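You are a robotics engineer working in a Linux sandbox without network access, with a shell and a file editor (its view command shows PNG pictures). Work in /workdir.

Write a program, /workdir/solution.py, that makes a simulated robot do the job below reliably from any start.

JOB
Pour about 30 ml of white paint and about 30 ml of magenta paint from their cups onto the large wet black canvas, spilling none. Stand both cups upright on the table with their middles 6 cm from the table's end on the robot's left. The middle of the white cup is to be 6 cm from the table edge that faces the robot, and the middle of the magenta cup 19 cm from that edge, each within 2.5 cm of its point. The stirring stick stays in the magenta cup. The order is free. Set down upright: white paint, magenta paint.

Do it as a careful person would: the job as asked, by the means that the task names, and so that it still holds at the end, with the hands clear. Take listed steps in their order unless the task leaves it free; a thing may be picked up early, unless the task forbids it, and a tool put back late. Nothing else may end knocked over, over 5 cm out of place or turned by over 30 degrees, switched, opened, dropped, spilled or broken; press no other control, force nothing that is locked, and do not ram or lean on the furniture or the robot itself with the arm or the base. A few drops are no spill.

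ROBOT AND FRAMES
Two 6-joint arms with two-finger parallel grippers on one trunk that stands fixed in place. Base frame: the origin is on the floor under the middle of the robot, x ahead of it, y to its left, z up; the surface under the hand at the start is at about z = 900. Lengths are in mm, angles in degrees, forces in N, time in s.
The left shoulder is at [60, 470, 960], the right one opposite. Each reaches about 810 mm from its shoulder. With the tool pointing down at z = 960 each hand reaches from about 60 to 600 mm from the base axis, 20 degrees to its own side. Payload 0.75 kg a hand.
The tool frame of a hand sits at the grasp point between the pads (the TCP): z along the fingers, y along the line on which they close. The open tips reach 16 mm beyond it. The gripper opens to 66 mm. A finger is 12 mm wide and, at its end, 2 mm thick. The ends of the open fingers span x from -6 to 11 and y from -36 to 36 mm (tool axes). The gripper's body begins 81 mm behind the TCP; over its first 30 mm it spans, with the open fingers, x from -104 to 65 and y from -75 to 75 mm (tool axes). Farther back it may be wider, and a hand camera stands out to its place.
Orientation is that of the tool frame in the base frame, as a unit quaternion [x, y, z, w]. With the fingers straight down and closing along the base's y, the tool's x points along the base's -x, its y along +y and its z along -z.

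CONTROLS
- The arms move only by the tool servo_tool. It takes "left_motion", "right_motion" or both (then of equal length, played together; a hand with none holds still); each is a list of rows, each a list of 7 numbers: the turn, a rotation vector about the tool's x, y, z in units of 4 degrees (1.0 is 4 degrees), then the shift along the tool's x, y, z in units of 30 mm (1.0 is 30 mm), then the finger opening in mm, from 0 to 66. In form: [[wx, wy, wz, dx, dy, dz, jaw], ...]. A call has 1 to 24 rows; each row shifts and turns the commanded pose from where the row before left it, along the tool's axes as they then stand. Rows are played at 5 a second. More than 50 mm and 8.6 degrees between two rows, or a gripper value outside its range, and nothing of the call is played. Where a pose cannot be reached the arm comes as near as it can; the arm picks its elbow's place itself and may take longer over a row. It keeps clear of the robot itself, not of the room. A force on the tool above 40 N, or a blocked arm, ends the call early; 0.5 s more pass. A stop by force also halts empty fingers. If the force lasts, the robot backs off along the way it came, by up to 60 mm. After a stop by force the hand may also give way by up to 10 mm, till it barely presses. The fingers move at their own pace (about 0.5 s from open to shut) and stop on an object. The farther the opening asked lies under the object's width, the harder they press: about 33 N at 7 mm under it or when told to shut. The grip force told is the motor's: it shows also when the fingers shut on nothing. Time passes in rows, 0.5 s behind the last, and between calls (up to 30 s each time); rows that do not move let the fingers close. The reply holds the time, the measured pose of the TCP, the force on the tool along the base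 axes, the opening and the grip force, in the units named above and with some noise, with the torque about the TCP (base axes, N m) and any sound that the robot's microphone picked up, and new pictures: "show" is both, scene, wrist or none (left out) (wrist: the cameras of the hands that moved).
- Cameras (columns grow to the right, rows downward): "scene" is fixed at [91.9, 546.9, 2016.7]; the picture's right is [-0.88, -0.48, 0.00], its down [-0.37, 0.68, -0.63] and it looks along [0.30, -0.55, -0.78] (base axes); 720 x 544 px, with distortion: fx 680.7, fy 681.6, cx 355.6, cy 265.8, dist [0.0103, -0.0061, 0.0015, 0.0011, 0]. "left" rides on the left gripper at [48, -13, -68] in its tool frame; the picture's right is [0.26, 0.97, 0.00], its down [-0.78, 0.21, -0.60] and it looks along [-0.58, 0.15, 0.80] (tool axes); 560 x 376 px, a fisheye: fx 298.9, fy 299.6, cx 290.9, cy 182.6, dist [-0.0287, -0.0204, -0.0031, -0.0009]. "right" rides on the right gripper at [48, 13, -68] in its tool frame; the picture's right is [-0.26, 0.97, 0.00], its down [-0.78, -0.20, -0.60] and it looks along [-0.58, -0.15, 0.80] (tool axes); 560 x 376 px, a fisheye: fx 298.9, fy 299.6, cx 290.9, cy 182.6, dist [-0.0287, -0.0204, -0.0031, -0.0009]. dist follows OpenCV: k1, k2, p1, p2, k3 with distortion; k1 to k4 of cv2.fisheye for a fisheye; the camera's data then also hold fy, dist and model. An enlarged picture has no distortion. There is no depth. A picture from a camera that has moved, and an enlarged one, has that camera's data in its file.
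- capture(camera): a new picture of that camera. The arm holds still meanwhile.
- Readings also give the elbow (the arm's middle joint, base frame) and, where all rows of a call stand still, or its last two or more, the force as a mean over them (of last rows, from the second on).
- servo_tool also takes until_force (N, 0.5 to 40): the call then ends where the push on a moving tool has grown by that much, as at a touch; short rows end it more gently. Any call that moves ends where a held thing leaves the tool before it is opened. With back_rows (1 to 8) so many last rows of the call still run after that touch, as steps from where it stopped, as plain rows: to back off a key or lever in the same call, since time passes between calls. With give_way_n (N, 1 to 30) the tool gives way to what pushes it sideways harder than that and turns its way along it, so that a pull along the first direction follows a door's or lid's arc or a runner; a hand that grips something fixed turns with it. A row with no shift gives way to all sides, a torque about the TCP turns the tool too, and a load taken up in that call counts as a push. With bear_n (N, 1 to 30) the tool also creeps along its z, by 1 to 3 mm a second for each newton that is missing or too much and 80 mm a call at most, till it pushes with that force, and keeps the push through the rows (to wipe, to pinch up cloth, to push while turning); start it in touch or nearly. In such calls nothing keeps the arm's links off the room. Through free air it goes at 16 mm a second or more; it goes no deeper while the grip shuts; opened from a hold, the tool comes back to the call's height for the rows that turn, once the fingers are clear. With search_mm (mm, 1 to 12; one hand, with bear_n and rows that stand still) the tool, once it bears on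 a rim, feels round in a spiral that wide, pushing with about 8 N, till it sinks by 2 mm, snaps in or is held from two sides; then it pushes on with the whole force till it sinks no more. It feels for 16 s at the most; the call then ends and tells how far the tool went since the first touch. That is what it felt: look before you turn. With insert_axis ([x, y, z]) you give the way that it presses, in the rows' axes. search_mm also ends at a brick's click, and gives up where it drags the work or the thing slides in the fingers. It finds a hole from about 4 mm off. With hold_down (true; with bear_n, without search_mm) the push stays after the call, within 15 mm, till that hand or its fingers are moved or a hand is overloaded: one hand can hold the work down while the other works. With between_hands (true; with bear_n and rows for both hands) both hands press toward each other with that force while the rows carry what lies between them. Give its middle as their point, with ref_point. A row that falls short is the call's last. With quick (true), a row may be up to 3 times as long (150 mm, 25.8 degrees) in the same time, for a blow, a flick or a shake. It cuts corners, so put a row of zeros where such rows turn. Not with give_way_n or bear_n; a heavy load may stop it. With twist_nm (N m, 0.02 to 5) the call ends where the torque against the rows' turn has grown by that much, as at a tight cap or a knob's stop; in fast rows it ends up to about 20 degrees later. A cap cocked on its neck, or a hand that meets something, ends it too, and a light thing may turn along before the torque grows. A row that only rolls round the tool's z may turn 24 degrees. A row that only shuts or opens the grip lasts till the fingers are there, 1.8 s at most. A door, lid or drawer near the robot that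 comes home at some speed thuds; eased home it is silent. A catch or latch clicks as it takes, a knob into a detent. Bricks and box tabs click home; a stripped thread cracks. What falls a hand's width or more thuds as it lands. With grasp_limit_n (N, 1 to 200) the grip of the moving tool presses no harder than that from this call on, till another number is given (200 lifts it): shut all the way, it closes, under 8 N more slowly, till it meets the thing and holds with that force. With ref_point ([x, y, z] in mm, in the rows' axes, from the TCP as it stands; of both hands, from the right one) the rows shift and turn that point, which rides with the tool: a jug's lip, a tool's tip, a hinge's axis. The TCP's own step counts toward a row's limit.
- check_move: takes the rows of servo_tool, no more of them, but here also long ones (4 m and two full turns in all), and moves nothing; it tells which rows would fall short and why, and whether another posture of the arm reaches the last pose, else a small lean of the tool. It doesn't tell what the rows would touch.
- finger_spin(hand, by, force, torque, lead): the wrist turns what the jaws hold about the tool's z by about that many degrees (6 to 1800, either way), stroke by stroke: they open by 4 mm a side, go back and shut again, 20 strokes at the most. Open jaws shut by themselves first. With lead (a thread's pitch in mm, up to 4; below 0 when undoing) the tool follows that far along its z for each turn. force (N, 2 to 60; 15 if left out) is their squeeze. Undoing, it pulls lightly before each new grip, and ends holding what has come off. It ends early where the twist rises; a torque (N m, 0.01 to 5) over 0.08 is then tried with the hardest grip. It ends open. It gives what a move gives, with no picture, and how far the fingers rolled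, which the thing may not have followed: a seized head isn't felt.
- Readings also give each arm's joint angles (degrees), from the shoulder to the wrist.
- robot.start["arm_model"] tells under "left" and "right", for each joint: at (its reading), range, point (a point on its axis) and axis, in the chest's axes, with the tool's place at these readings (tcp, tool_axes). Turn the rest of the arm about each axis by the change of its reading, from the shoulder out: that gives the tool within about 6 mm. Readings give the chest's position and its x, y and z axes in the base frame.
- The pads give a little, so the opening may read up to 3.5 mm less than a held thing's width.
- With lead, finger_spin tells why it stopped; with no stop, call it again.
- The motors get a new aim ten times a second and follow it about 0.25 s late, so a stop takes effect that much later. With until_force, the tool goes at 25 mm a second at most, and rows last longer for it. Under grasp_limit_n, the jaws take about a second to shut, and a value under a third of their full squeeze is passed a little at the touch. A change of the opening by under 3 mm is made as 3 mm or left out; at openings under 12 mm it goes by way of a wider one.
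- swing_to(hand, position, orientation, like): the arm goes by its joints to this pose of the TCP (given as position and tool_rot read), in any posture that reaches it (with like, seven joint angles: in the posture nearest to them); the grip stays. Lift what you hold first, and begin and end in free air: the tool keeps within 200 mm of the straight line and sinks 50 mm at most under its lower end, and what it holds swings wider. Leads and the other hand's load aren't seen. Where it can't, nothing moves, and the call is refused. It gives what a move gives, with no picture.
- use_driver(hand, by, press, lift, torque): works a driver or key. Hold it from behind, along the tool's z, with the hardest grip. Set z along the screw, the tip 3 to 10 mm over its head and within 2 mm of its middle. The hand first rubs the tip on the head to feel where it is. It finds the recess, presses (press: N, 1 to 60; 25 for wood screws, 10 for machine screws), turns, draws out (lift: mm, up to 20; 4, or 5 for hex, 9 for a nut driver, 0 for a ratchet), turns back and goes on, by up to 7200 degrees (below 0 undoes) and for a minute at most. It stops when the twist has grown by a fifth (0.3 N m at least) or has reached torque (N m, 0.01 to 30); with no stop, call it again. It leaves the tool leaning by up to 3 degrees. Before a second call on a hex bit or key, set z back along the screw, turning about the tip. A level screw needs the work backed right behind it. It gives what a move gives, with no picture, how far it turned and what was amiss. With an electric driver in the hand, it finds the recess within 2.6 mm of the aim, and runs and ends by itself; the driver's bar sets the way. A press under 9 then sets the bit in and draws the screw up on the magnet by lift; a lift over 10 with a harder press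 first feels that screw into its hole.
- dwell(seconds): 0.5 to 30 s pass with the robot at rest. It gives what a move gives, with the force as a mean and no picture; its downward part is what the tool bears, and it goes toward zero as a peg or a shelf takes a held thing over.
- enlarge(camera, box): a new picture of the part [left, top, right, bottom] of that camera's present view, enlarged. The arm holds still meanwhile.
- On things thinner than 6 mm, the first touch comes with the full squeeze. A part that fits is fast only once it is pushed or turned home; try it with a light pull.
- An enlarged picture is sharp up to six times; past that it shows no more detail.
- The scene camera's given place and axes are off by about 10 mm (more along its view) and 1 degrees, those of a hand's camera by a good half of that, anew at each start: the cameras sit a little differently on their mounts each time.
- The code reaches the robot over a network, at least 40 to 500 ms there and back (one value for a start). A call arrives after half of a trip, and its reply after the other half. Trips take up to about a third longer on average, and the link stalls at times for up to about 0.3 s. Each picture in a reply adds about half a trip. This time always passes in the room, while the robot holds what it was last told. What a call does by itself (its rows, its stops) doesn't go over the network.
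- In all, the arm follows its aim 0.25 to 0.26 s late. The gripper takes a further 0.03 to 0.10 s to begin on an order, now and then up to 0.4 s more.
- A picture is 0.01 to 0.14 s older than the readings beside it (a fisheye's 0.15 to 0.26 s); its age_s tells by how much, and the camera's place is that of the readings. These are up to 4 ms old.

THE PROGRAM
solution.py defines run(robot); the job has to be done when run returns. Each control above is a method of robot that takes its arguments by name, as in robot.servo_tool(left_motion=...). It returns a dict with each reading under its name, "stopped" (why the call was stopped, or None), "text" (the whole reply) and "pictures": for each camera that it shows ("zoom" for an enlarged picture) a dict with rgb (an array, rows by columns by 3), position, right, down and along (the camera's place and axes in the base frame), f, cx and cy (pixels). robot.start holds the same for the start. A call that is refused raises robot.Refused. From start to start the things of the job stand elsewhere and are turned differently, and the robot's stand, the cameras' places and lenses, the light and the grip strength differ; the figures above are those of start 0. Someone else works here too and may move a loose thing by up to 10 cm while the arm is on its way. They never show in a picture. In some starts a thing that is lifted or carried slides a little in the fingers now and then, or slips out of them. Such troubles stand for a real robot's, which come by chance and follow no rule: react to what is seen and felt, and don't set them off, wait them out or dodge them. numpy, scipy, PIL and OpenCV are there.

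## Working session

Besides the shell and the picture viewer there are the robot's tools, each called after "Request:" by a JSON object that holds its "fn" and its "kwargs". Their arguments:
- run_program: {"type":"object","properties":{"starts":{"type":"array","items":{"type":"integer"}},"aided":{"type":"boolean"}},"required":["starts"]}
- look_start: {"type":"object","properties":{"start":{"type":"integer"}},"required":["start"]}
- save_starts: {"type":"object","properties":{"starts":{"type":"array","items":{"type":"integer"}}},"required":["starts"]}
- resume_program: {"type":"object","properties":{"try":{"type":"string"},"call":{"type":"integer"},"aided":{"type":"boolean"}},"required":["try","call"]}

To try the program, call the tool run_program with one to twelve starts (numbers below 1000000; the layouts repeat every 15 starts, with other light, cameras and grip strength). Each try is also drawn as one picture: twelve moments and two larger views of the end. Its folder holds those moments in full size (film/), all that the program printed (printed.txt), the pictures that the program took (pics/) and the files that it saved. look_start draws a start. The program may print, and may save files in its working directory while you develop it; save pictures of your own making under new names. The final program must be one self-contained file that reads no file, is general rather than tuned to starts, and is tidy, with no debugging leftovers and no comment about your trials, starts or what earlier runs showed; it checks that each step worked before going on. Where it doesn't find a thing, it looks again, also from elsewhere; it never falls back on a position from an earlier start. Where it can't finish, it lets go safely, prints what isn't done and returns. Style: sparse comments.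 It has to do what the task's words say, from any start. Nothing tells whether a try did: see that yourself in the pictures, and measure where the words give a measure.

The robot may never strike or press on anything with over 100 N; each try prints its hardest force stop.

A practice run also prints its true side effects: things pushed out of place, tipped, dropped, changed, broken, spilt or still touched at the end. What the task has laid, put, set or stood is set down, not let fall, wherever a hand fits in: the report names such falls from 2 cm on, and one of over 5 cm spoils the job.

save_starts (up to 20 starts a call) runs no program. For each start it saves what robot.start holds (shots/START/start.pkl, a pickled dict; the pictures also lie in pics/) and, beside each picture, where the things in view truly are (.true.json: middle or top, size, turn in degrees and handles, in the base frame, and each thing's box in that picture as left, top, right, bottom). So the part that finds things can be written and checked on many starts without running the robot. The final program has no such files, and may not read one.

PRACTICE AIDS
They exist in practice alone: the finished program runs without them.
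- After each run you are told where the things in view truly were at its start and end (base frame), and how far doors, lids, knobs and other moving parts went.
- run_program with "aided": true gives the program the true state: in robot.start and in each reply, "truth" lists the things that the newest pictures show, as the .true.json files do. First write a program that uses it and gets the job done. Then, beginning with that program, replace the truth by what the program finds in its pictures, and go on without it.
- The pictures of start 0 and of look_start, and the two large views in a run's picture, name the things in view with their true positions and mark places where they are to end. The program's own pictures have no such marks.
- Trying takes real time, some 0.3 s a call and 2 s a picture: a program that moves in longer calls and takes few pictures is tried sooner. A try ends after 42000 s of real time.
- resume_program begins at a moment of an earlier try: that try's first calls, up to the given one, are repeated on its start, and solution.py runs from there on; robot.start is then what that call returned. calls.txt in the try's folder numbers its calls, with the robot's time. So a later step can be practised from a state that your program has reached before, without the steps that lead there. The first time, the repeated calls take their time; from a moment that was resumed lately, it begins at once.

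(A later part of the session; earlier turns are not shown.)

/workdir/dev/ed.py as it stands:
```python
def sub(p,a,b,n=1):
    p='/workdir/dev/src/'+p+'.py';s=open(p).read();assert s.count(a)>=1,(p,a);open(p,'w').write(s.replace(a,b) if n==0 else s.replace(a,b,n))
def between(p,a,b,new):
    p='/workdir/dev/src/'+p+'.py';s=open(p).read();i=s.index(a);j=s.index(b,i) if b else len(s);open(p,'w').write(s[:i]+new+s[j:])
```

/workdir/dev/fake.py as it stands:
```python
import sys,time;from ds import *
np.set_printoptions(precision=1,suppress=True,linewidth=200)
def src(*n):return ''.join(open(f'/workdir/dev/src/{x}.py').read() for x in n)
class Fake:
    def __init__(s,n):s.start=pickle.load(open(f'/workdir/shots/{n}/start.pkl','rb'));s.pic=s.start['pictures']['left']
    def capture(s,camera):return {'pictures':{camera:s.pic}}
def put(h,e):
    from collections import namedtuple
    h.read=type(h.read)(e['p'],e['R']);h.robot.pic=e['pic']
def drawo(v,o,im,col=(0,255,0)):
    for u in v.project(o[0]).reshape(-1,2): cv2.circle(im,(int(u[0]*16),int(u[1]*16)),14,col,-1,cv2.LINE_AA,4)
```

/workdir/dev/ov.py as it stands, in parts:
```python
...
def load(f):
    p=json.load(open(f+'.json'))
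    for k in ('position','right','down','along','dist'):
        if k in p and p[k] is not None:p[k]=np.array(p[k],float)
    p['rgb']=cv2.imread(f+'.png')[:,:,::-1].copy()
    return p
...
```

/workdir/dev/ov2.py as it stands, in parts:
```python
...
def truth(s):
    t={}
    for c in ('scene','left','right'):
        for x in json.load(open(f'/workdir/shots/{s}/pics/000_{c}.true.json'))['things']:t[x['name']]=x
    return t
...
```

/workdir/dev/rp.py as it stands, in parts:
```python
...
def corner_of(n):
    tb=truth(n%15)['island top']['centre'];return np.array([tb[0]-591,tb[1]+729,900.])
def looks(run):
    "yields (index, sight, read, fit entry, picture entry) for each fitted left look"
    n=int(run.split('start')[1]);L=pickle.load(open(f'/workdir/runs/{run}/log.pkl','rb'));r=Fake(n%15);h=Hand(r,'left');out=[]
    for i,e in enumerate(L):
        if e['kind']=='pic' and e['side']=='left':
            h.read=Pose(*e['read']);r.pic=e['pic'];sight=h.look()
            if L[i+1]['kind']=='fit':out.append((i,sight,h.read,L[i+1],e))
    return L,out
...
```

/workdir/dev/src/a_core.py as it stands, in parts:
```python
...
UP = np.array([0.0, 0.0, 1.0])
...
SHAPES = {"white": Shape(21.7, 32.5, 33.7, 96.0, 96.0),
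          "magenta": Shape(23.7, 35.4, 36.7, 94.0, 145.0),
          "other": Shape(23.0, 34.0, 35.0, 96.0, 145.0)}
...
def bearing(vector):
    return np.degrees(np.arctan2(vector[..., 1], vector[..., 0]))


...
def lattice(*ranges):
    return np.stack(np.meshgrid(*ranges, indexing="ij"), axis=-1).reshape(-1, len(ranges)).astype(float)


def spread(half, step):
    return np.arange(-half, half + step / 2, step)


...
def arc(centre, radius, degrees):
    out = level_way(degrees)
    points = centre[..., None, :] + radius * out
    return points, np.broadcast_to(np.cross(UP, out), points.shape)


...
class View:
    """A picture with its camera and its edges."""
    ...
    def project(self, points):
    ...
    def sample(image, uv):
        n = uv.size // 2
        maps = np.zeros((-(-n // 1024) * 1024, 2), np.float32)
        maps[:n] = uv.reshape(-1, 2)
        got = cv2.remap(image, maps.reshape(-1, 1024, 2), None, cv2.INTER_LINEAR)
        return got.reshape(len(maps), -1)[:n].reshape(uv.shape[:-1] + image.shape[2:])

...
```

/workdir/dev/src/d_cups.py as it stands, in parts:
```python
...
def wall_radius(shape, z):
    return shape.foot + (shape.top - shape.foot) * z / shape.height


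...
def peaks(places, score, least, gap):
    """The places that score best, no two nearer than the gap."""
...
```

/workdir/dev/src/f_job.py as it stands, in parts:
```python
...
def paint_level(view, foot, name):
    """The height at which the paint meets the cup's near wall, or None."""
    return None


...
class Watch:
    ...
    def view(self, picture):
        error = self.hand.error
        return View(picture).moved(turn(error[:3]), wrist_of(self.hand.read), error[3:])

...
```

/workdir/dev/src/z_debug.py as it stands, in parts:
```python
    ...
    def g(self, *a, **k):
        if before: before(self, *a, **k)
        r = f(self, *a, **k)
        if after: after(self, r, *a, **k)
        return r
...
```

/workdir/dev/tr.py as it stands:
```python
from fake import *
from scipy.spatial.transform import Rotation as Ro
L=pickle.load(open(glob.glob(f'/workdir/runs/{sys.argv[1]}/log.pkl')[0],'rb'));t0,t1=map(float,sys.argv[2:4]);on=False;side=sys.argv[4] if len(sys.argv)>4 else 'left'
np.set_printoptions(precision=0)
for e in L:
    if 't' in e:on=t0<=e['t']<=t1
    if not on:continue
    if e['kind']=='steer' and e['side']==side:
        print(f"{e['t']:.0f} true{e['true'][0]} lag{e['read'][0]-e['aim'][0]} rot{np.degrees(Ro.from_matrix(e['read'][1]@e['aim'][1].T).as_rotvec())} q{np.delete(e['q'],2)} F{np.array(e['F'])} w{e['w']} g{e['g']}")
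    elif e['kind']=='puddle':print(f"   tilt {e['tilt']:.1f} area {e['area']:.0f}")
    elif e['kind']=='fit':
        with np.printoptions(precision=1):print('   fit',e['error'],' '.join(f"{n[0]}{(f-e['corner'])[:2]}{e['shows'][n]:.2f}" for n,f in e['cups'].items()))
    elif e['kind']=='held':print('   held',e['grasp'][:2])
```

View /tmp/a.png

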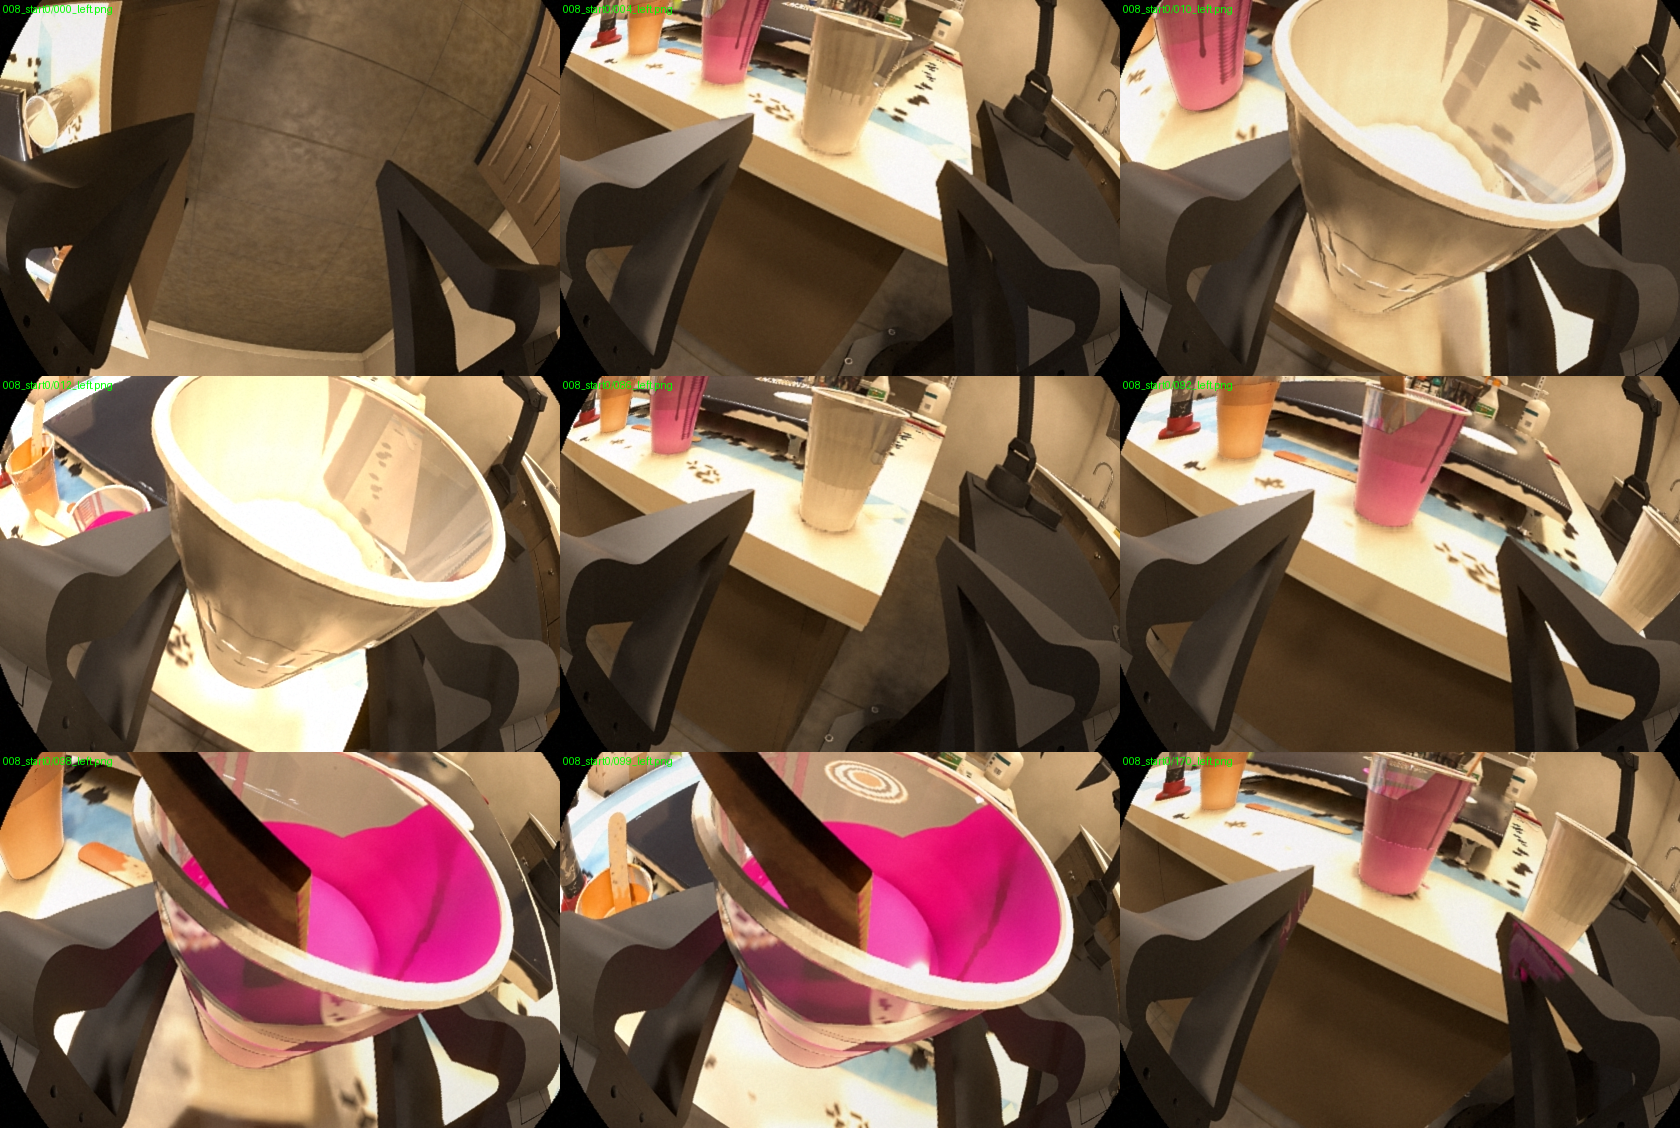

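```bash
cd /workdir/dev && cat > t_lev.py <<'EOF'
from rp import *
def lv(view, foot, name, low, high):
    shape, step = SHAPES[name], 0.25
    around, heights = spread(55, 2.5), np.arange(0, 75, step)
    wall = [arc(foot + z * UP, wall_radius(shape, z) - 0.3, bearing(view.eye - foot) + spread(55, 0.5))[0] for z in heights]
    shade = np.log(view.sample(view.rgb, view.project(wall)) + 8)
    shade = shade.mean(axis=2) if name == "white" else shade[..., 1:].mean(axis=2)
    shade = cv2.GaussianBlur(shade, (0, 0), sigmaX=4, sigmaY=1.5)
    gap = 6
    below, above = np.roll(shade, gap, axis=0), np.roll(shade, -gap, axis=0)
    mark = below - above if name=='white' else np.maximum(shade - above, 0*shade-9) + 0.5*(shade-below)
    a=np.radians(spread(55,.5))
    best=np.full(len(heights),-9.);arg=np.zeros((len(heights),2))
    for s,c in lattice(spread(4,.5),spread(4,2)):
        off=np.round((s*np.sin(a)+c*(np.cos(a)-1))/step).astype(int)
        rows=np.clip(np.arange(len(heights))[:,None]+off,0,len(heights)-1)
        m=np.take_along_axis(mark,rows,0)
        sc=np.median(m,axis=1)
        arg[sc>best]=s,c;best=np.maximum(best,sc)
    sel=(heights>low)&(heights<high);k=np.argmax(np.where(sel,best,-9));base=np.median(best[sel]);rest=best[sel&(abs(heights-heights[k])>4)].max()
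    return heights[k],best[k]-base,rest-base,arg[k]
D=pickle.load(open('levset.pkl','rb'))
for d in D:
    v=View(d['pic']);v.eye=d['eye'];v.axes=d['axes']
    t=time.time();z,a,b,ar=lv(v,d['foot'],d['name'],12 if d['name']=='white' else 6,57 if d['name']=='white' else 61)
    print(f"{d['tag']:8s} q{d['q']:.2f} z {z:.1f} peak {a*100:.1f} rest {b*100:.1f} {ar} {time.time()-t:.2f}")
EOF
python t_lev.py
```

```text
0 w0     q0.70 z 51.0 peak 9.0 rest 2.7 [ 0.5 -4. ] 0.18
0 w1     q0.74 z 35.8 peak 9.1 rest 0.5 [ 1. -2.] 0.11
0 m0     q0.63 z 51.2 peak 2.4 rest 1.3 [-2. -2.] 0.11
0 m1     q0.71 z 42.8 peak 11.9 rest 2.5 [-0.5  0. ] 0.11
1 w0     q0.75 z 40.0 peak 8.4 rest 0.4 [ 0. -2.] 0.11
1 w1     q0.70 z 26.8 peak 7.6 rest 0.8 [-0.5 -2. ] 0.10
1 m0     q0.69 z 52.8 peak 12.4 rest 1.4 [0. 0.] 0.11
2 w0     q0.77 z 41.8 peak 11.8 rest 2.8 [ 0.5 -2. ] 0.10
2 w1     q0.73 z 56.8 peak 6.8 rest 6.3 [ 0.5 -4. ] 0.10
2 m0     q0.70 z 44.0 peak 12.0 rest 2.4 [-0.5  0. ] 0.11
2 m1     q0.72 z 34.0 peak 13.7 rest 0.5 [0. 0.] 0.11
3 w0     q0.72 z 48.5 peak 7.9 rest 2.5 [-1. -4.] 0.11
3 w1     q0.77 z 34.8 peak 7.9 rest 0.7 [ 0. -2.] 0.11
3 m0     q0.78 z 47.0 peak 9.4 rest 1.9 [-0.5  0. ] 0.11
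3 m1     q0.31 z 43.0 peak 85.5 rest 31.9 [4. 0.] 0.10
4 w0     q0.51 z 34.5 peak 9.4 rest 3.6 [-3.5  2. ] 0.10
5 w0     q0.70 z 45.8 peak 11.3 rest 3.9 [ 0. -4.] 0.11
5 w1     q0.76 z 29.2 peak 8.3 rest 0.6 [ 0.5 -4. ] 0.10
5 m0     q0.48 z 43.0 peak 11.4 rest 0.7 [0. 0.] 0.11
7 w0     q0.71 z 49.8 peak 7.9 rest 1.9 [-1. -4.] 0.10
7 w1     q0.69 z 34.0 peak 7.5 rest 0.7 [ 0.5 -4. ] 0.10
7 m0     q0.68 z 54.2 peak 9.2 rest 1.5 [-0.5 -2. ] 0.11
7 m1     q0.68 z 42.2 peak 8.4 rest 0.6 [-1.  2.] 0.11
26 w0    q0.73 z 48.5 peak 6.8 rest 2.8 [-1.  0.] 0.11
26 wH    q0.70 z 49.5 peak 7.6 rest 5.2 [-0.5  0. ] 0.11
26 wH    q0.71 z 56.8 peak 6.9 rest 6.2 [ 1. -4.] 0.12
26 w1    q0.72 z 33.8 peak 7.7 rest 0.7 [ 0.5 -2. ] 0.11
26 m0    q0.66 z 54.5 peak 10.9 rest 1.2 [-0.5  0. ] 0.12
26 mH    q0.67 z 55.0 peak 11.3 rest 1.2 [-0.5 -2. ] 0.12
26 mH    q0.59 z 45.0 peak 0.5 rest 0.5 [ 3.5 -4. ] 0.12
26 m1    q0.70 z 22.8 peak 1.4 rest 1.1 [ 3.5 -2. ] 0.12
34 w0    q0.68 z 37.5 peak 9.4 rest 1.6 [ 0. -4.] 0.11
34 wH    q0.65 z 38.0 peak 7.5 rest 1.5 [4. 4.] 0.11
34 wH    q0.68 z 28.2 peak 4.1 rest 1.9 [-4. -4.] 0.12
34 w1    q0.73 z 24.5 peak 6.7 rest 0.5 [ 1. -4.] 0.11
34 m0    q0.65 z 48.8 peak 2.1 rest 1.2 [-1. -4.] 0.12
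34 mH    q0.66 z 50.0 peak 11.0 rest 1.1 [-2.5  0. ] 0.12
34 mH    q0.63 z 6.8 peak 7.2 rest 0.6 [-4.  2.] 0.12
34 m1    q0.66 z 7.0 peak 14.1 rest 0.3 [ 0.5 -2. ] 0.12
```

```bash
cd /workdir && ls runs/011_start0 runs/014_start26; grep -rIl " ml" runs/*/*.txt | head; for r in 007 008 011 012; do echo == $r; tail -c 600 runs/${r}_start0/printed.txt; done; head -5 runs/014_start26/calls.txt; tail -3 runs/014_start26/calls.txt; grep -c . runs/014_start26/calls.txt; grep -c -E "capture|enlarge" runs/014_start26/calls.txt
```

```text
runs/011_start0:
calls.txt
data.pkl
film
film.png
pics
printed.txt
solution.py

runs/014_start26:
calls.txt
film
film.png
log.pkl
pics
printed.txt
solution.py
== 007
ile "<frozen runpy>", line 203, in _run_module_as_main
  File "<frozen runpy>", line 88, in _run_code
  File "solution.py", line 98, in run
    snap(robot.capture(camera='right'))
    ~~~~^^^^^^^^^^^^^^^^^^^^^^^^^^^^^^^
  File "solution.py", line 97, in snap
    L.append(dict(pic=o['pictures']['right'],t=o['clock'],R=Rot.from_quat(o['left_tool_rot']).as_matrix(),R0=R0,cup=thing(o,name),p=o['left_position']))
                                               ~^^^^^^^^^
KeyError: 'clock'
== 008
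1041.7] err [  2.7   6.8 -33.3] rot [ 2.   2.1 -0. ] F [18.3, -11.0, -6.0] w 53.6 9.3 q [34.7, 46.8, 0.0, 51.8, 84.5, 22.0, 30.6]
th63 t 180.0 p [ 624.3  -12.2 1046.3] err [  3.    6.6 -28.7] rot [ 1.5  2.  -0.1] F [14.2, -10.4, -4.1] w 53.6 10.1 q [34.8, 46.6, 0.0, 52.0, 87.4, 21.8, 26.2]
th65 t 188.0 p [ 624.1  -11.5 1044.5] err [  3.2   7.4 -30.5] rot [1.7 1.9 0.1] F [13.0, -7.3, -6.4] w 53.6 9.0 q [34.9, 46.4, 0.0, 52.9, 90.0, 21.2, 21.5]
down t 208.6 p [481.6 184.9 945.8] err [ 0.2  8.7 -1.2] rot [-0.6 -0.7  0.3] F [1.6, -0.1, 9.8] w 53.4 9.6 q [16.3, 21.8, 0.0, 115.8, 108.7, 55.2, 40.7]
== 011
6   -2.6 1057.1] err [  2.3  -0.6 -22.9] rot [1.4 1.5 0.1] F [7.8, -5.0, -2.5] w 55.8 3.4 q [36.4, 38.6, 0.0, 64.9, 104.2, 18.3, 8.0]
{'name': 'magenta paint cup', 'centre': [594.0, -2.0, 1059.0], 'size': [72.0, 72.0, 94.0], 'yaw': 100.0, 'tilt': 64, 'foot_top_z': [997.0, 1122.0]}
down t 96.4 p [492.5 174.2 997. ] err [11.  -2.1 52. ] rot [-5.4 -1.7  2.1] F [5.5, -5.2, 35.3] w 55.5 2.6 q [18.2, 17.4, 0.0, 114.3, 113.7, 53.0, 44.3]
STOP stopped in row 3 (left hand): the force on the tool passed its limit at 42 N (the readings are from after the stop); the commanded pose is now the measured one
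== 012
37.1] w 50.8
let go z 45.1 w 50.8
fit [ -0.5   2.    0.4 -21.2  -2.3   6.2] m[282.9 -83.3]0.56 o[459.4 -78.6]0.58 w[ 61.3 -63.4]0.45
pick magenta -85.0 15.0
fit [  0.1   1.8   0.3 -18.8 -12.    4.5] m[279.2 -80.6]0.45
fit [  0.5   2.4  -0.1 -18.3 -14.7   2.9] m[278.3 -78. ]0.45
held 43.4 55.2 55.2
face [ -0.4  -2.9   2.3 -10.3 -30.   -0.4]
56.9:281 58.0:764 59.2:1597 59.9:2420 60.7:3023 62.1:3852 63.1:4811 63.1:6466 4.7:9011 
poured magenta 29.5 at [566.3 -58.6 939.4] w 55.1
let go z 42.3 w 55.2
fit [ -0.6   1.9   0.4 -21.8  -0.4   7.3] m[188.9 -60. ]0.59 o[460.7 -77.5]0.61 w[ 60.7 -64.8]0.46
1 0.1 s capture
2 4.9 s servo_tool
3 8.2 s servo_tool
4 10.5 s servo_tool
5 10.7 s capture
160 285.1 s capture
161 289.9 s servo_tool
162 290.1 s capture
162
57
```

```bash
cd /workdir/dev && diff <(sed -n '/^def capacity/,/^def brim/p' src/f_job.py) <(grep -h -A8 '^def capacity' src_v1/*.py); cat p8.py | tail -40
```

```text
9c9
< def brim_tilt(shape, ml):
---
> class Bench:
    lip_off=d*rr+[0,0,hh-47]-hd*4
    def pose(th):
        T=Rot.from_rotvec(ax*np.radians(th)).as_matrix()
        p=np.array([*lip,0])-T@lip_off;p[2]=1080
        return p,T@R0
    if robot.start['clock']<1:
        a.go([420,400,1160],side_R(-80,80))
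        b.go([400,-400,1160],side_R(80,80));b.go([lip[0]-10,lip[1]-150,1130],side_R(85,22),hold=2);b.go([lip[0]-10,lip[1]-150,1095],hold=2);b.tell('right')
        w=np.array(thing(robot.start,'magenta paint cup')['centre'])
        a.go([w[0]-50,w[1]+150,1040],R0)
        g=np.array([w[0],w[1],947.])+hd*4
        a.go(g-hd*100,R0,hold=1)
        a.go(g,mm=12,hold=2);a.tell('at')
        a.go(a.cp,jaw=0,grasp_limit_n=4,hold=8,show='wrist');a.tell('shut')
        a.go(a.cp+[0,0,190],mm=15,hold=2,show='wrist');a.tell('up');print(thing(a.o,'magenta paint cup'))
        a.go(pose(0)[0]+[0,0,40],mm=20);a.go(*pose(0));a.go(*pose(25),deg=4);a.go(*pose(45),deg=3,hold=3);a.tell('over')
    else:
        a.cp,a.cR=pose(45);a.jaw=0
    L=[]
    def snap(th):
        o=robot.capture(camera='right');pic=o['pictures']['right']
        u=project(pic,[lip[0]+25,lip[1]+5,1030])[0];h=95
        z=robot.enlarge(camera='right',box=[int(u[0]-h),int(max(0,u[1]-h)),int(u[0]+h),int(max(0,u[1]-h)+2*h)])['pictures']['zoom']
        L.append(dict(pic=pic,zoom=z,t=a.o['clock'],R=a.R,R0=R0,cup=thing(o,'magenta paint cup'),p=a.p,th=th))
    snap(45)
    for th in list(range(52,65))+[64]*3:
        a.go(*pose(th),deg=2,hold=8);snap(th)
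    a.tell('end');print(L[-1]['cup'])
    for th in (55,40,40,0,0,0):
        a.go(*pose(th),deg=6,hold=5);snap(th)
    a.go(a.cp+[0,0,60]);a.go([480,180,1135]+hd*4,mm=20)
    a.go([480,180,945]+hd*4,mm=10,hold=2);a.tell('down')
    a.go(a.cp,jaw=66,hold=3)
    a.go(a.cp-hd*70,mm=15)
    c=np.array([480,180,900.])
    a.go(c-hd*140+[0,0,60],side_R(-68,0),hold=3,show='wrist');pic=a.o['pictures']['left']
    u=project(pic,c+[0,0,48])[0];h=115
    D['m1']=robot.enlarge(camera='left',box=[int(u[0]-h),int(max(0,u[1]-h)),int(u[0]+h),int(u[1]+h)])['pictures']['zoom']
    D['end']=a.zoom([500,100,950],170)['pictures']['zoom'];D['L']=L
    pickle.dump(D,open('data.pkl','wb'))
```

```bash
cd /workdir/dev && cat > /tmp/e1.py <<'EOF'
import sys; sys.path.insert(0,'/workdir/dev')
from ed import *
between('f_job','def paint_level','class Watch','''def paint_level(view, foot, name):
    """The height at which the paint meets the cup's near wall, or None.

    Both walls are coated. White paint is brighter than its coat; magenta has a bright rim.
    """
    step, around = 0.25, np.arange(-35, 55, 0.5)
    heights = np.arange(0, 70, step)
    wall = [arc(foot + z * UP, wall_radius(SHAPES[name], z), bearing(view.eye - foot) + around)[0] for z in heights]
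    shade = np.log(view.sample(view.rgb, view.project(wall)) + 8)[..., 1:].mean(axis=2)
    shade = cv2.GaussianBlur(shade, (0, 0), sigmaX=4, sigmaY=1.5)
    below, above = np.roll(shade, 5, axis=0), np.roll(shade, -5, axis=0)
    mark, lowest, highest = (below - above, 12, 56) if name == "white" else (1.5 * shade - above - below / 2, 6, 62)
    rows = np.flatnonzero((heights > lowest) & (heights < highest))
    lines = [np.take_along_axis(mark, rows[:, None] + np.rint(slant * np.sin(np.radians(around)) / step).astype(int), 0)
             for slant in spread(3, 0.5)]
    score = np.percentile(lines, [30, 45, 60], axis=2).mean(axis=0).max(axis=0)
    score -= np.median(score)
    levels = list(peaks(heights[rows, None], score, max(0.025, 0.6 * score.max()), 4))
    return min(levels)[0] if levels else None


''')
EOF
python /tmp/e1.py && cat > t_lev.py <<'EOF'
from rp import *
D=pickle.load(open('levset.pkl','rb'));o=''
for d in D:
    v=View(d['pic']);v.eye=d['eye'];v.axes=d['axes']
    o+=f"{d['tag']} {paint_level(v,d['foot'],d['name'])} | "
print(o)
EOF
python t_lev.py; cat t_col.py
```

```text
0 w0 51.25 | 0 w1 36.25 | 0 m0 None | 0 m1 43.0 | 1 w0 40.5 | 1 w1 27.0 | 1 m0 53.0 | 2 w0 42.5 | 2 w1 26.0 | 2 m0 44.0 | 2 m1 34.25 | 3 w0 49.0 | 3 w1 35.25 | 3 m0 47.0 | 3 m1 43.0 | 4 w0 34.75 | 5 w0 46.25 | 5 w1 29.5 | 5 m0 43.0 | 7 w0 50.0 | 7 w1 34.75 | 7 m0 54.75 | 7 m1 42.25 | 26 w0 48.75 | 26 wH 49.75 | 26 wH 34.25 | 26 w1 34.25 | 26 m0 54.5 | 26 mH 55.25 | 26 mH None | 26 m1 None | 34 w0 38.25 | 34 wH 39.0 | 34 wH 28.25 | 34 w1 24.75 | 34 m0 None | 34 mH 50.25 | 34 mH 7.0 | 34 m1 7.5 | 
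from rp import *
rng=np.random.default_rng(0);np.set_printoptions(precision=2)
for run in sorted(os.path.basename(p) for a in sys.argv[1:] for p in glob.glob(f'/workdir/runs/{a}*')):
    L,o=looks(run);R={n:[] for n in SHAPES}
    for i,sight,read,f,e in o:
        if read.position[2]<1060:continue
        v=sight(f['error']);cups=dict(f['cups']);cups['other']=f['corner']+[440,-71,0]
        for n,ft in cups.items():
            if n!='other' and f['shows'][n]<.45:continue
            for k in range(20):
                foot=ft+[*rng.uniform(-8,8,2),0];fr=bearing(v.eye-foot)+spread(50,10);uv=v.project([arc(foot+z*UP,wall_radius(SHAPES['other'],z),fr)[0] for z in range(6,58,4)])
                c=v.sample(v.rgb,uv)[v.sample(v.usable,uv)>.5]+2
                if len(c)>35:R[n].append([*np.percentile(c[:,0]/c[:,2],[50,70,80]),np.median(c[:,0]*c[:,2]/c[:,1]**2)])
    print(run,*[f"{n[0]} {fn(np.array(R[n]),axis=0)}" for n,fn in(('white',np.max),('other',np.min),('magenta',np.min)) if R[n]])
```

```bash
cd /workdir/dev && python hl.py 014 | grep -v whole; python tr.py 014_start34 60 135 | cut -c1-170; python t_col.py 013 014
```

```text
014_start26 white [ 0.2 -0.5 -1.5 35.8  3.1 14. ] q 0.70 2.5s [ 0.3 -0.2 57. ]
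014_start26 white [ 0.8 -0.  -1.5 36.   3.4  9.4] q 0.71 3.7s [ 0.3  0.  57. ]
014_start26 magenta [ 1.7 -0.6 -1.6 39.1 -0.9  6.1] q 0.67 2.3s [-0.2 -0.7 57. ]
014_start26 magenta [ 0.7  0.5 -1.8 39.7  5.7  9.6] q 0.59 4.0s [ 0.3 -0.8 57. ]
014_start34 white [ 3.2  2.4  0.1 -7.5 19.5 15.7] q 0.65 2.6s [ 0.1  0.4 57. ]
014_start34 white [ 1.5  2.6  0.2 -5.6 23.2 25.3] q 0.68 3.9s [ 0.6  0.4 57. ]
014_start34 magenta [ 2.1  4.2 -0.4 -5.6 15.5  9.5] q 0.66 2.6s [ 0.2 -0.2 57. ]
014_start34 magenta [ 2.5  4.4 -0.5 -5.4 15.4  7.3] q 0.63 3.5s [ 0.2  0.3 57. ]
70 true[ 408. -117. 1166.] lag[  2.  -2. -14.] rot[2. 1. 0.] q[ 50.  45.  28.  48.  44. 131.] F[-18.  18.  -8.] w49.4 g4.5
72 true[ 415. -126. 1075.] lag[  4.  -6. -41.] rot[ 3.  2. -0.] q[ 50.  45.  44.  62.  36. 112.] F[ 22. -24.   0.] w49.4 g4.8
74 true[ 413. -123. 1095.] lag[  5.  -7. -41.] rot[3. 2. 0.] q[ 50.  43.  46.  66.  34. 108.] F[ 19. -20.  -1.] w49.4 g4.8
76 true[ 411. -122. 1101.] lag[  3.  -7. -38.] rot[ 3.  2. -0.] q[ 50.  42.  47.  67.  34. 107.] F[ 15. -17.  -2.] w49.4 g4.2
82 true[ 421. -145. 1100.] lag[ -1.  -1. -12.] rot[1. 0. 0.] q[ 55.  45.  38.  30.  27. 104.] F[-9. 10. -2.] w49.4 g4.3
84 true[ 426. -147. 1066.] lag[ 1.  1. -6.] rot[ 1.  0. -0.] q[ 56.  46.  42.  21.  24. 114.] F[ 4. -2.  6.] w49.4 g4.5
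85 true[ 423. -150. 1052.] lag[-1. -1. -8.] rot[1. 0. 0.] q[ 56.  46.  43.  17.  22. 119.] F[ 3. -2.  5.] w49.4 g4.9
87 true[ 425. -150. 1044.] lag[  0.  -1. -15.] rot[ 1.  0. -0.] q[ 57.  46.  44.  12.  21. 118.] F[ 2. -2.  3.] w49.4 g5.2
   tilt 45.9 area 0
90 true[ 426. -149. 1043.] lag[  2.  -0. -16.] rot[ 2.  0. -0.] q[ 57.  46.  44.  10.  21. 118.] F[-1.  3. -0.] w49.4 g5.0
   tilt 47.0 area 0
94 true[ 426. -149. 1042.] lag[  2.  -0. -17.] rot[2. 1. 0.] q[ 57.  46.  44.   9.  20. 119.] F[ 6. -9.  3.] w49.4 g5.0
   tilt 47.8 area 0
97 true[ 426. -150. 1040.] lag[  1.  -1. -19.] rot[2. 1. 0.] q[ 57.  46.  44.   7.  20. 120.] F[ 0. -1.  0.] w49.4 g4.5
   tilt 48.9 area 0
100 true[ 425. -151. 1040.] lag[  1.  -2. -19.] rot[ 2.  1. -0.] q[ 58.  46.  45.   7.  20. 120.] F[-3.  4. -1.] w49.4 g5.2
   tilt 49.8 area 0
104 true[ 426. -150. 1036.] lag[  2.  -0. -23.] rot[2. 1. 0.] q[ 58.  47.  45.   5.  19. 120.] F[-9. 13. -6.] w49.4 g4.4
   tilt 50.8 area 0
107 true[ 426. -150. 1037.] lag[  2.  -1. -22.] rot[2. 1. 0.] q[ 58.  47.  45.   4.  19. 121.] F[-5.  9. -4.] w49.4 g4.9
   tilt 51.6 area 0
110 true[ 425. -151. 1037.] lag[  1.  -1. -22.] rot[ 2.  1. -0.] q[ 58.  47.  45.   3.  19. 120.] F[-8. 11. -5.] w49.4 g4.6
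   tilt 52.7 area 0
113 true[ 427. -151. 1037.] lag[  2.  -1. -21.] rot[2. 1. 0.] q[ 58.  47.  45.   1.  19. 121.] F[ 4. -4.  1.] w49.4 g4.8
   tilt 53.9 area 0
116 true[ 427. -151. 1038.] lag[  2.  -1. -21.] rot[2. 1. 0.] q[ 58.  47.  45.  -1.  19. 122.] F[ 3. -3.  1.] w49.4 g4.9
   tilt 54.8 area 0
120 true[ 427. -151. 1036.] lag[  2.  -2. -23.] rot[ 2.  1. -0.] q[ 58.  47.  46.  -0.  18. 121.] F[  9. -13.   2.] w49.4 g4.8
   tilt 55.5 area 0
123 true[ 427. -151. 1033.] lag[  2.  -1. -26.] rot[2. 1. 0.] q[ 58.  47.  46.  -2.  18. 122.] F[ 10. -13.   2.] w49.4 g4.5
   tilt 56.7 area 0
126 true[ 427. -151. 1032.] lag[  2.  -1. -27.] rot[2. 1. 0.] q[ 58.  46.  46.  -5.  18. 123.] F[ 6. -7.  0.] w49.4 g4.7
   tilt 57.8 area 0
129 true[ 427. -151. 1030.] lag[  2.  -1. -29.] rot[ 2.  1. -0.] q[ 58.  46.  47.  -5.  17. 123.] F[ 2. -2. -2.] w49.4 g5.3
   tilt 58.9 area 0
132 true[ 427. -151. 1029.] lag[  2.  -1. -30.] rot[2. 1. 0.] q[ 58.  46.  47.  -7.  17. 124.] F[ 6. -9.  0.] w49.4 g4.4
   tilt 59.6 area 0
013_start1 w [2.12 2.17 2.19 0.83] o [1.77 2.85 3.17 0.73] m [2.17 2.21 2.22 1.9 ]
013_start2 w [1.96 2.01 2.02 0.83] o [2.88 3.07 3.21 0.76] m [2.03 2.06 2.08 1.74]
013_start3 w [1.87 1.92 1.95 0.81] o [2.39 2.84 2.99 0.74] m [1.97 1.99 2.   1.73]
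013_start4 w [1.88 1.94 1.97 0.85] o [1.22 1.53 1.91 0.83] m [2.02 2.04 2.05 1.85]
013_start5 w [1.83 1.86 1.87 0.86] o [1.21 1.84 2.14 0.78] m [1.86 1.93 1.95 1.86]
013_start7 w [1.82 1.91 1.95 0.84] o [2.34 2.61 2.72 0.75] m [1.88 1.97 2.   1.69]
014_start26 w [2.   2.05 2.07 0.84] o [2.72 3.09 3.24 0.76] m [1.98 2.07 2.08 1.39]
014_start34 w [1.97 2.01 2.03 0.84] o [2.69 2.98 3.14 0.76] m [2.07 2.1  2.11 1.6 ]
```

```bash
cd /workdir/dev && cat > t_col2.py <<'EOF'
from rp import *
rng=np.random.default_rng(0);np.set_printoptions(precision=2)
for run in sorted(os.path.basename(p) for a in sys.argv[1:] for p in glob.glob(f'/workdir/runs/{a}*')):
    L,o=looks(run);R={n:[] for n in SHAPES};T=[]
    n_=int(run.split('start')[1]);g=[t for k,t in truth(n_%15).items() if 'gold' in k and 'cup' in k];gold=np.array([*g[0]['centre'][:2],900])-corner_of(n_)
    for i,sight,read,f,e in o:
        if f['shows']['table']<.3:continue
        v=sight(f['error']);cups=dict(f['cups'])
        uv=v.project(f['corner']+lattice(np.arange(20,400,8),[0],[-12,-18,-24]));c=v.sample(v.rgb,uv)[v.sample(v.usable,uv)>.5]+2
        tb=np.median(c[:,0]/c[:,2]) if len(c)>10 else np.nan;T.append(tb)
        for n,ft in cups.items():
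            if f['shows'][n]<.42:continue
            fr=bearing(v.eye-ft)+spread(50,10);uv=v.project([arc(ft+z*UP,wall_radius(SHAPES['other'],z),fr)[0] for z in range(6,58,4)])
            c=v.sample(v.rgb,uv)[v.sample(v.usable,uv)>.5]+2
            if len(c)>35:R[n].append([np.percentile(c[:,0]/c[:,2],75),np.percentile(c[:,0]/c[:,2],75)/tb,np.percentile(c[:,0]*c[:,2]/c[:,1]**2,50),np.percentile(c[:,0]/c[:,1],75)])
    print(run,'gold',gold[:2],'table',np.nanmin(T).round(2),np.nanmax(T).round(2),*[f"{n[0]} {fn(np.array(R[n]),axis=0)}" for n,fn in(('white',np.nanmax),('other',np.nanmin)) if R[n]])
EOF
python t_col2.py 012 013 014; cat t_chain.py
```

```text
from gt import *
import multiprocessing as mp
X=dataset();G=pickle.load(open('gt.pkl','rb'))
WIDE=np.array([3.5,3.5,3.5,20,20,7.]);NARROW=np.array([2,2,2,8,8,5.])
def one(run):
    out=[];ims=[];err=np.zeros(6);doubt=WIDE;first=True
    for x in X:
        if x['run']!=run:continue
        c=x['c']
        if x['survey']:
            e=find_table_end(x['sight'],c)
            if e is None:out.append('no table');continue
            err,cups,q=fit_cups(x['sight'],[e],err,doubt,c,spot_cups(x['sight'](e),c),40);first=True;show=cups
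        else:
            P=bent(x['read'],err);name=min(GOALS,key=lambda n:np.linalg.norm(np.cross(x['cups'][n]+46*UP-P.position,P.axes[:,2])))
            near={n:f for n,f in cups.items() if n in GOALS and apart(f,cups[name])<170}
            gs=guess_errors(x['sight'],err,c,near,name)+[err]
            if not gs:out.append('no guess');continue
            err,show,q=fit_cups(x['sight'],gs,err,doubt,c,near,6);cups[name]=show[name];doubt=NARROW;first=False
        out.append(f"{run[4:]} {x['t']:.0f} {'S' if x['survey'] else 'c'} {err} "+' '.join(f"{n[0]}{(f-x['cups'][n])[:2]}{q[n]:.2f}" for n,f in show.items())+f" t{q['table']:.2f}")
        ims.append(overlay(x['sight'](err),c,show,f"{run} {x['t']:.0f}"))
    return out,ims
cv2.setNumThreads(1)
runs=sys.argv[1:] or list(END)
with mp.Pool(2) as p:R=p.map(one,runs,1)
for o,_ in R:print('\n'.join(o))
grid([i for (o,ims),r in zip(R,runs) if r=='013_start4' for i in ims],2)Traceback (most recent call last):
  File "/workdir/dev/t_col2.py", line 5, in <module>
    n_=int(run.split('start')[1]);g=[t for k,t in truth(n_%15).items() if 'gold' in k and 'cup' in k];gold=np.array([*g[0]['centre'][:2],900])-corner_of(n_)
                                                                                                                      ~^^^
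IndexError: list index out of range
```

```bash
cd /workdir/dev && python - <<'EOF'
from rp import *
print(list(truth(0)))
EOF
sed -i "s/g=\[t for k,t in truth(n_%15).items() if 'gold' in k and 'cup' in k\];gold=np.array(\[\*g\[0\]\['centre'\]\[:2\],900\])-corner_of(n_)/gold=[0,0]/" t_col2.py; python t_col2.py 012 013 014
```

```text
['white paint cup', 'large wet canvas', 'island top', 'magenta paint cup', 'white-dipped stirring stick', 'silicone spatula', 'magenta-dipped stirring stick', 'navy-dipped stirring stick']Traceback (most recent call last):
  File "/workdir/dev/t_col2.py", line 7, in <module>
    if f['shows']['table']<.3:continue
       ~~~~~~~~~~^^^^^^^^^
KeyError: 'table'
```

```bash
cd /workdir/dev && sed -i "s/f\['shows'\]\['table'\]/f['shows'].get('table',1)/" t_col2.py; python t_col2.py 012 013 014 2>&1 | grep -v Warn
```

```text
012_start0 gold [0, 0] table 2.03 2.11 w [1.91 0.92 0.86 1.27] o [3.03 1.46 0.79 1.54]
013_start1 gold [0, 0] table 2.22 2.36 w [2.16 0.95 0.83 1.31] o [3.48 1.55 0.72 1.6 ]
013_start2 gold [0, 0] table 2.07 2.13 w [2.01 0.96 0.83 1.27] o [3.2  1.54 0.77 1.55]
013_start3 gold [0, 0] table 2.05 2.09 w [1.93 0.94 0.81 1.23] o [2.91 1.39 0.75 1.47]
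013_start4 gold [0, 0] table 1.17 2.05 w [1.93 0.95 0.85 1.27] o [3.   1.47 0.78 1.52]
013_start5 gold [0, 0] table 1.91 2.0 w [1.86 0.96 0.85 1.25] o [2.72 1.41 0.76 1.44]
013_start7 gold [0, 0] table 2.06 2.11 w [1.9  0.91 0.84 1.26] o [2.67 1.28 0.76 1.44]
014_start26 gold [0, 0] table 2.14 2.23 w [2.04 0.95 0.83 1.29] o [3.33 1.54 0.77 1.58]
014_start34 gold [0, 0] table 2.08 2.13 w [2.01 0.95 0.84 1.29] o [3.2  1.53 0.77 1.54]
```

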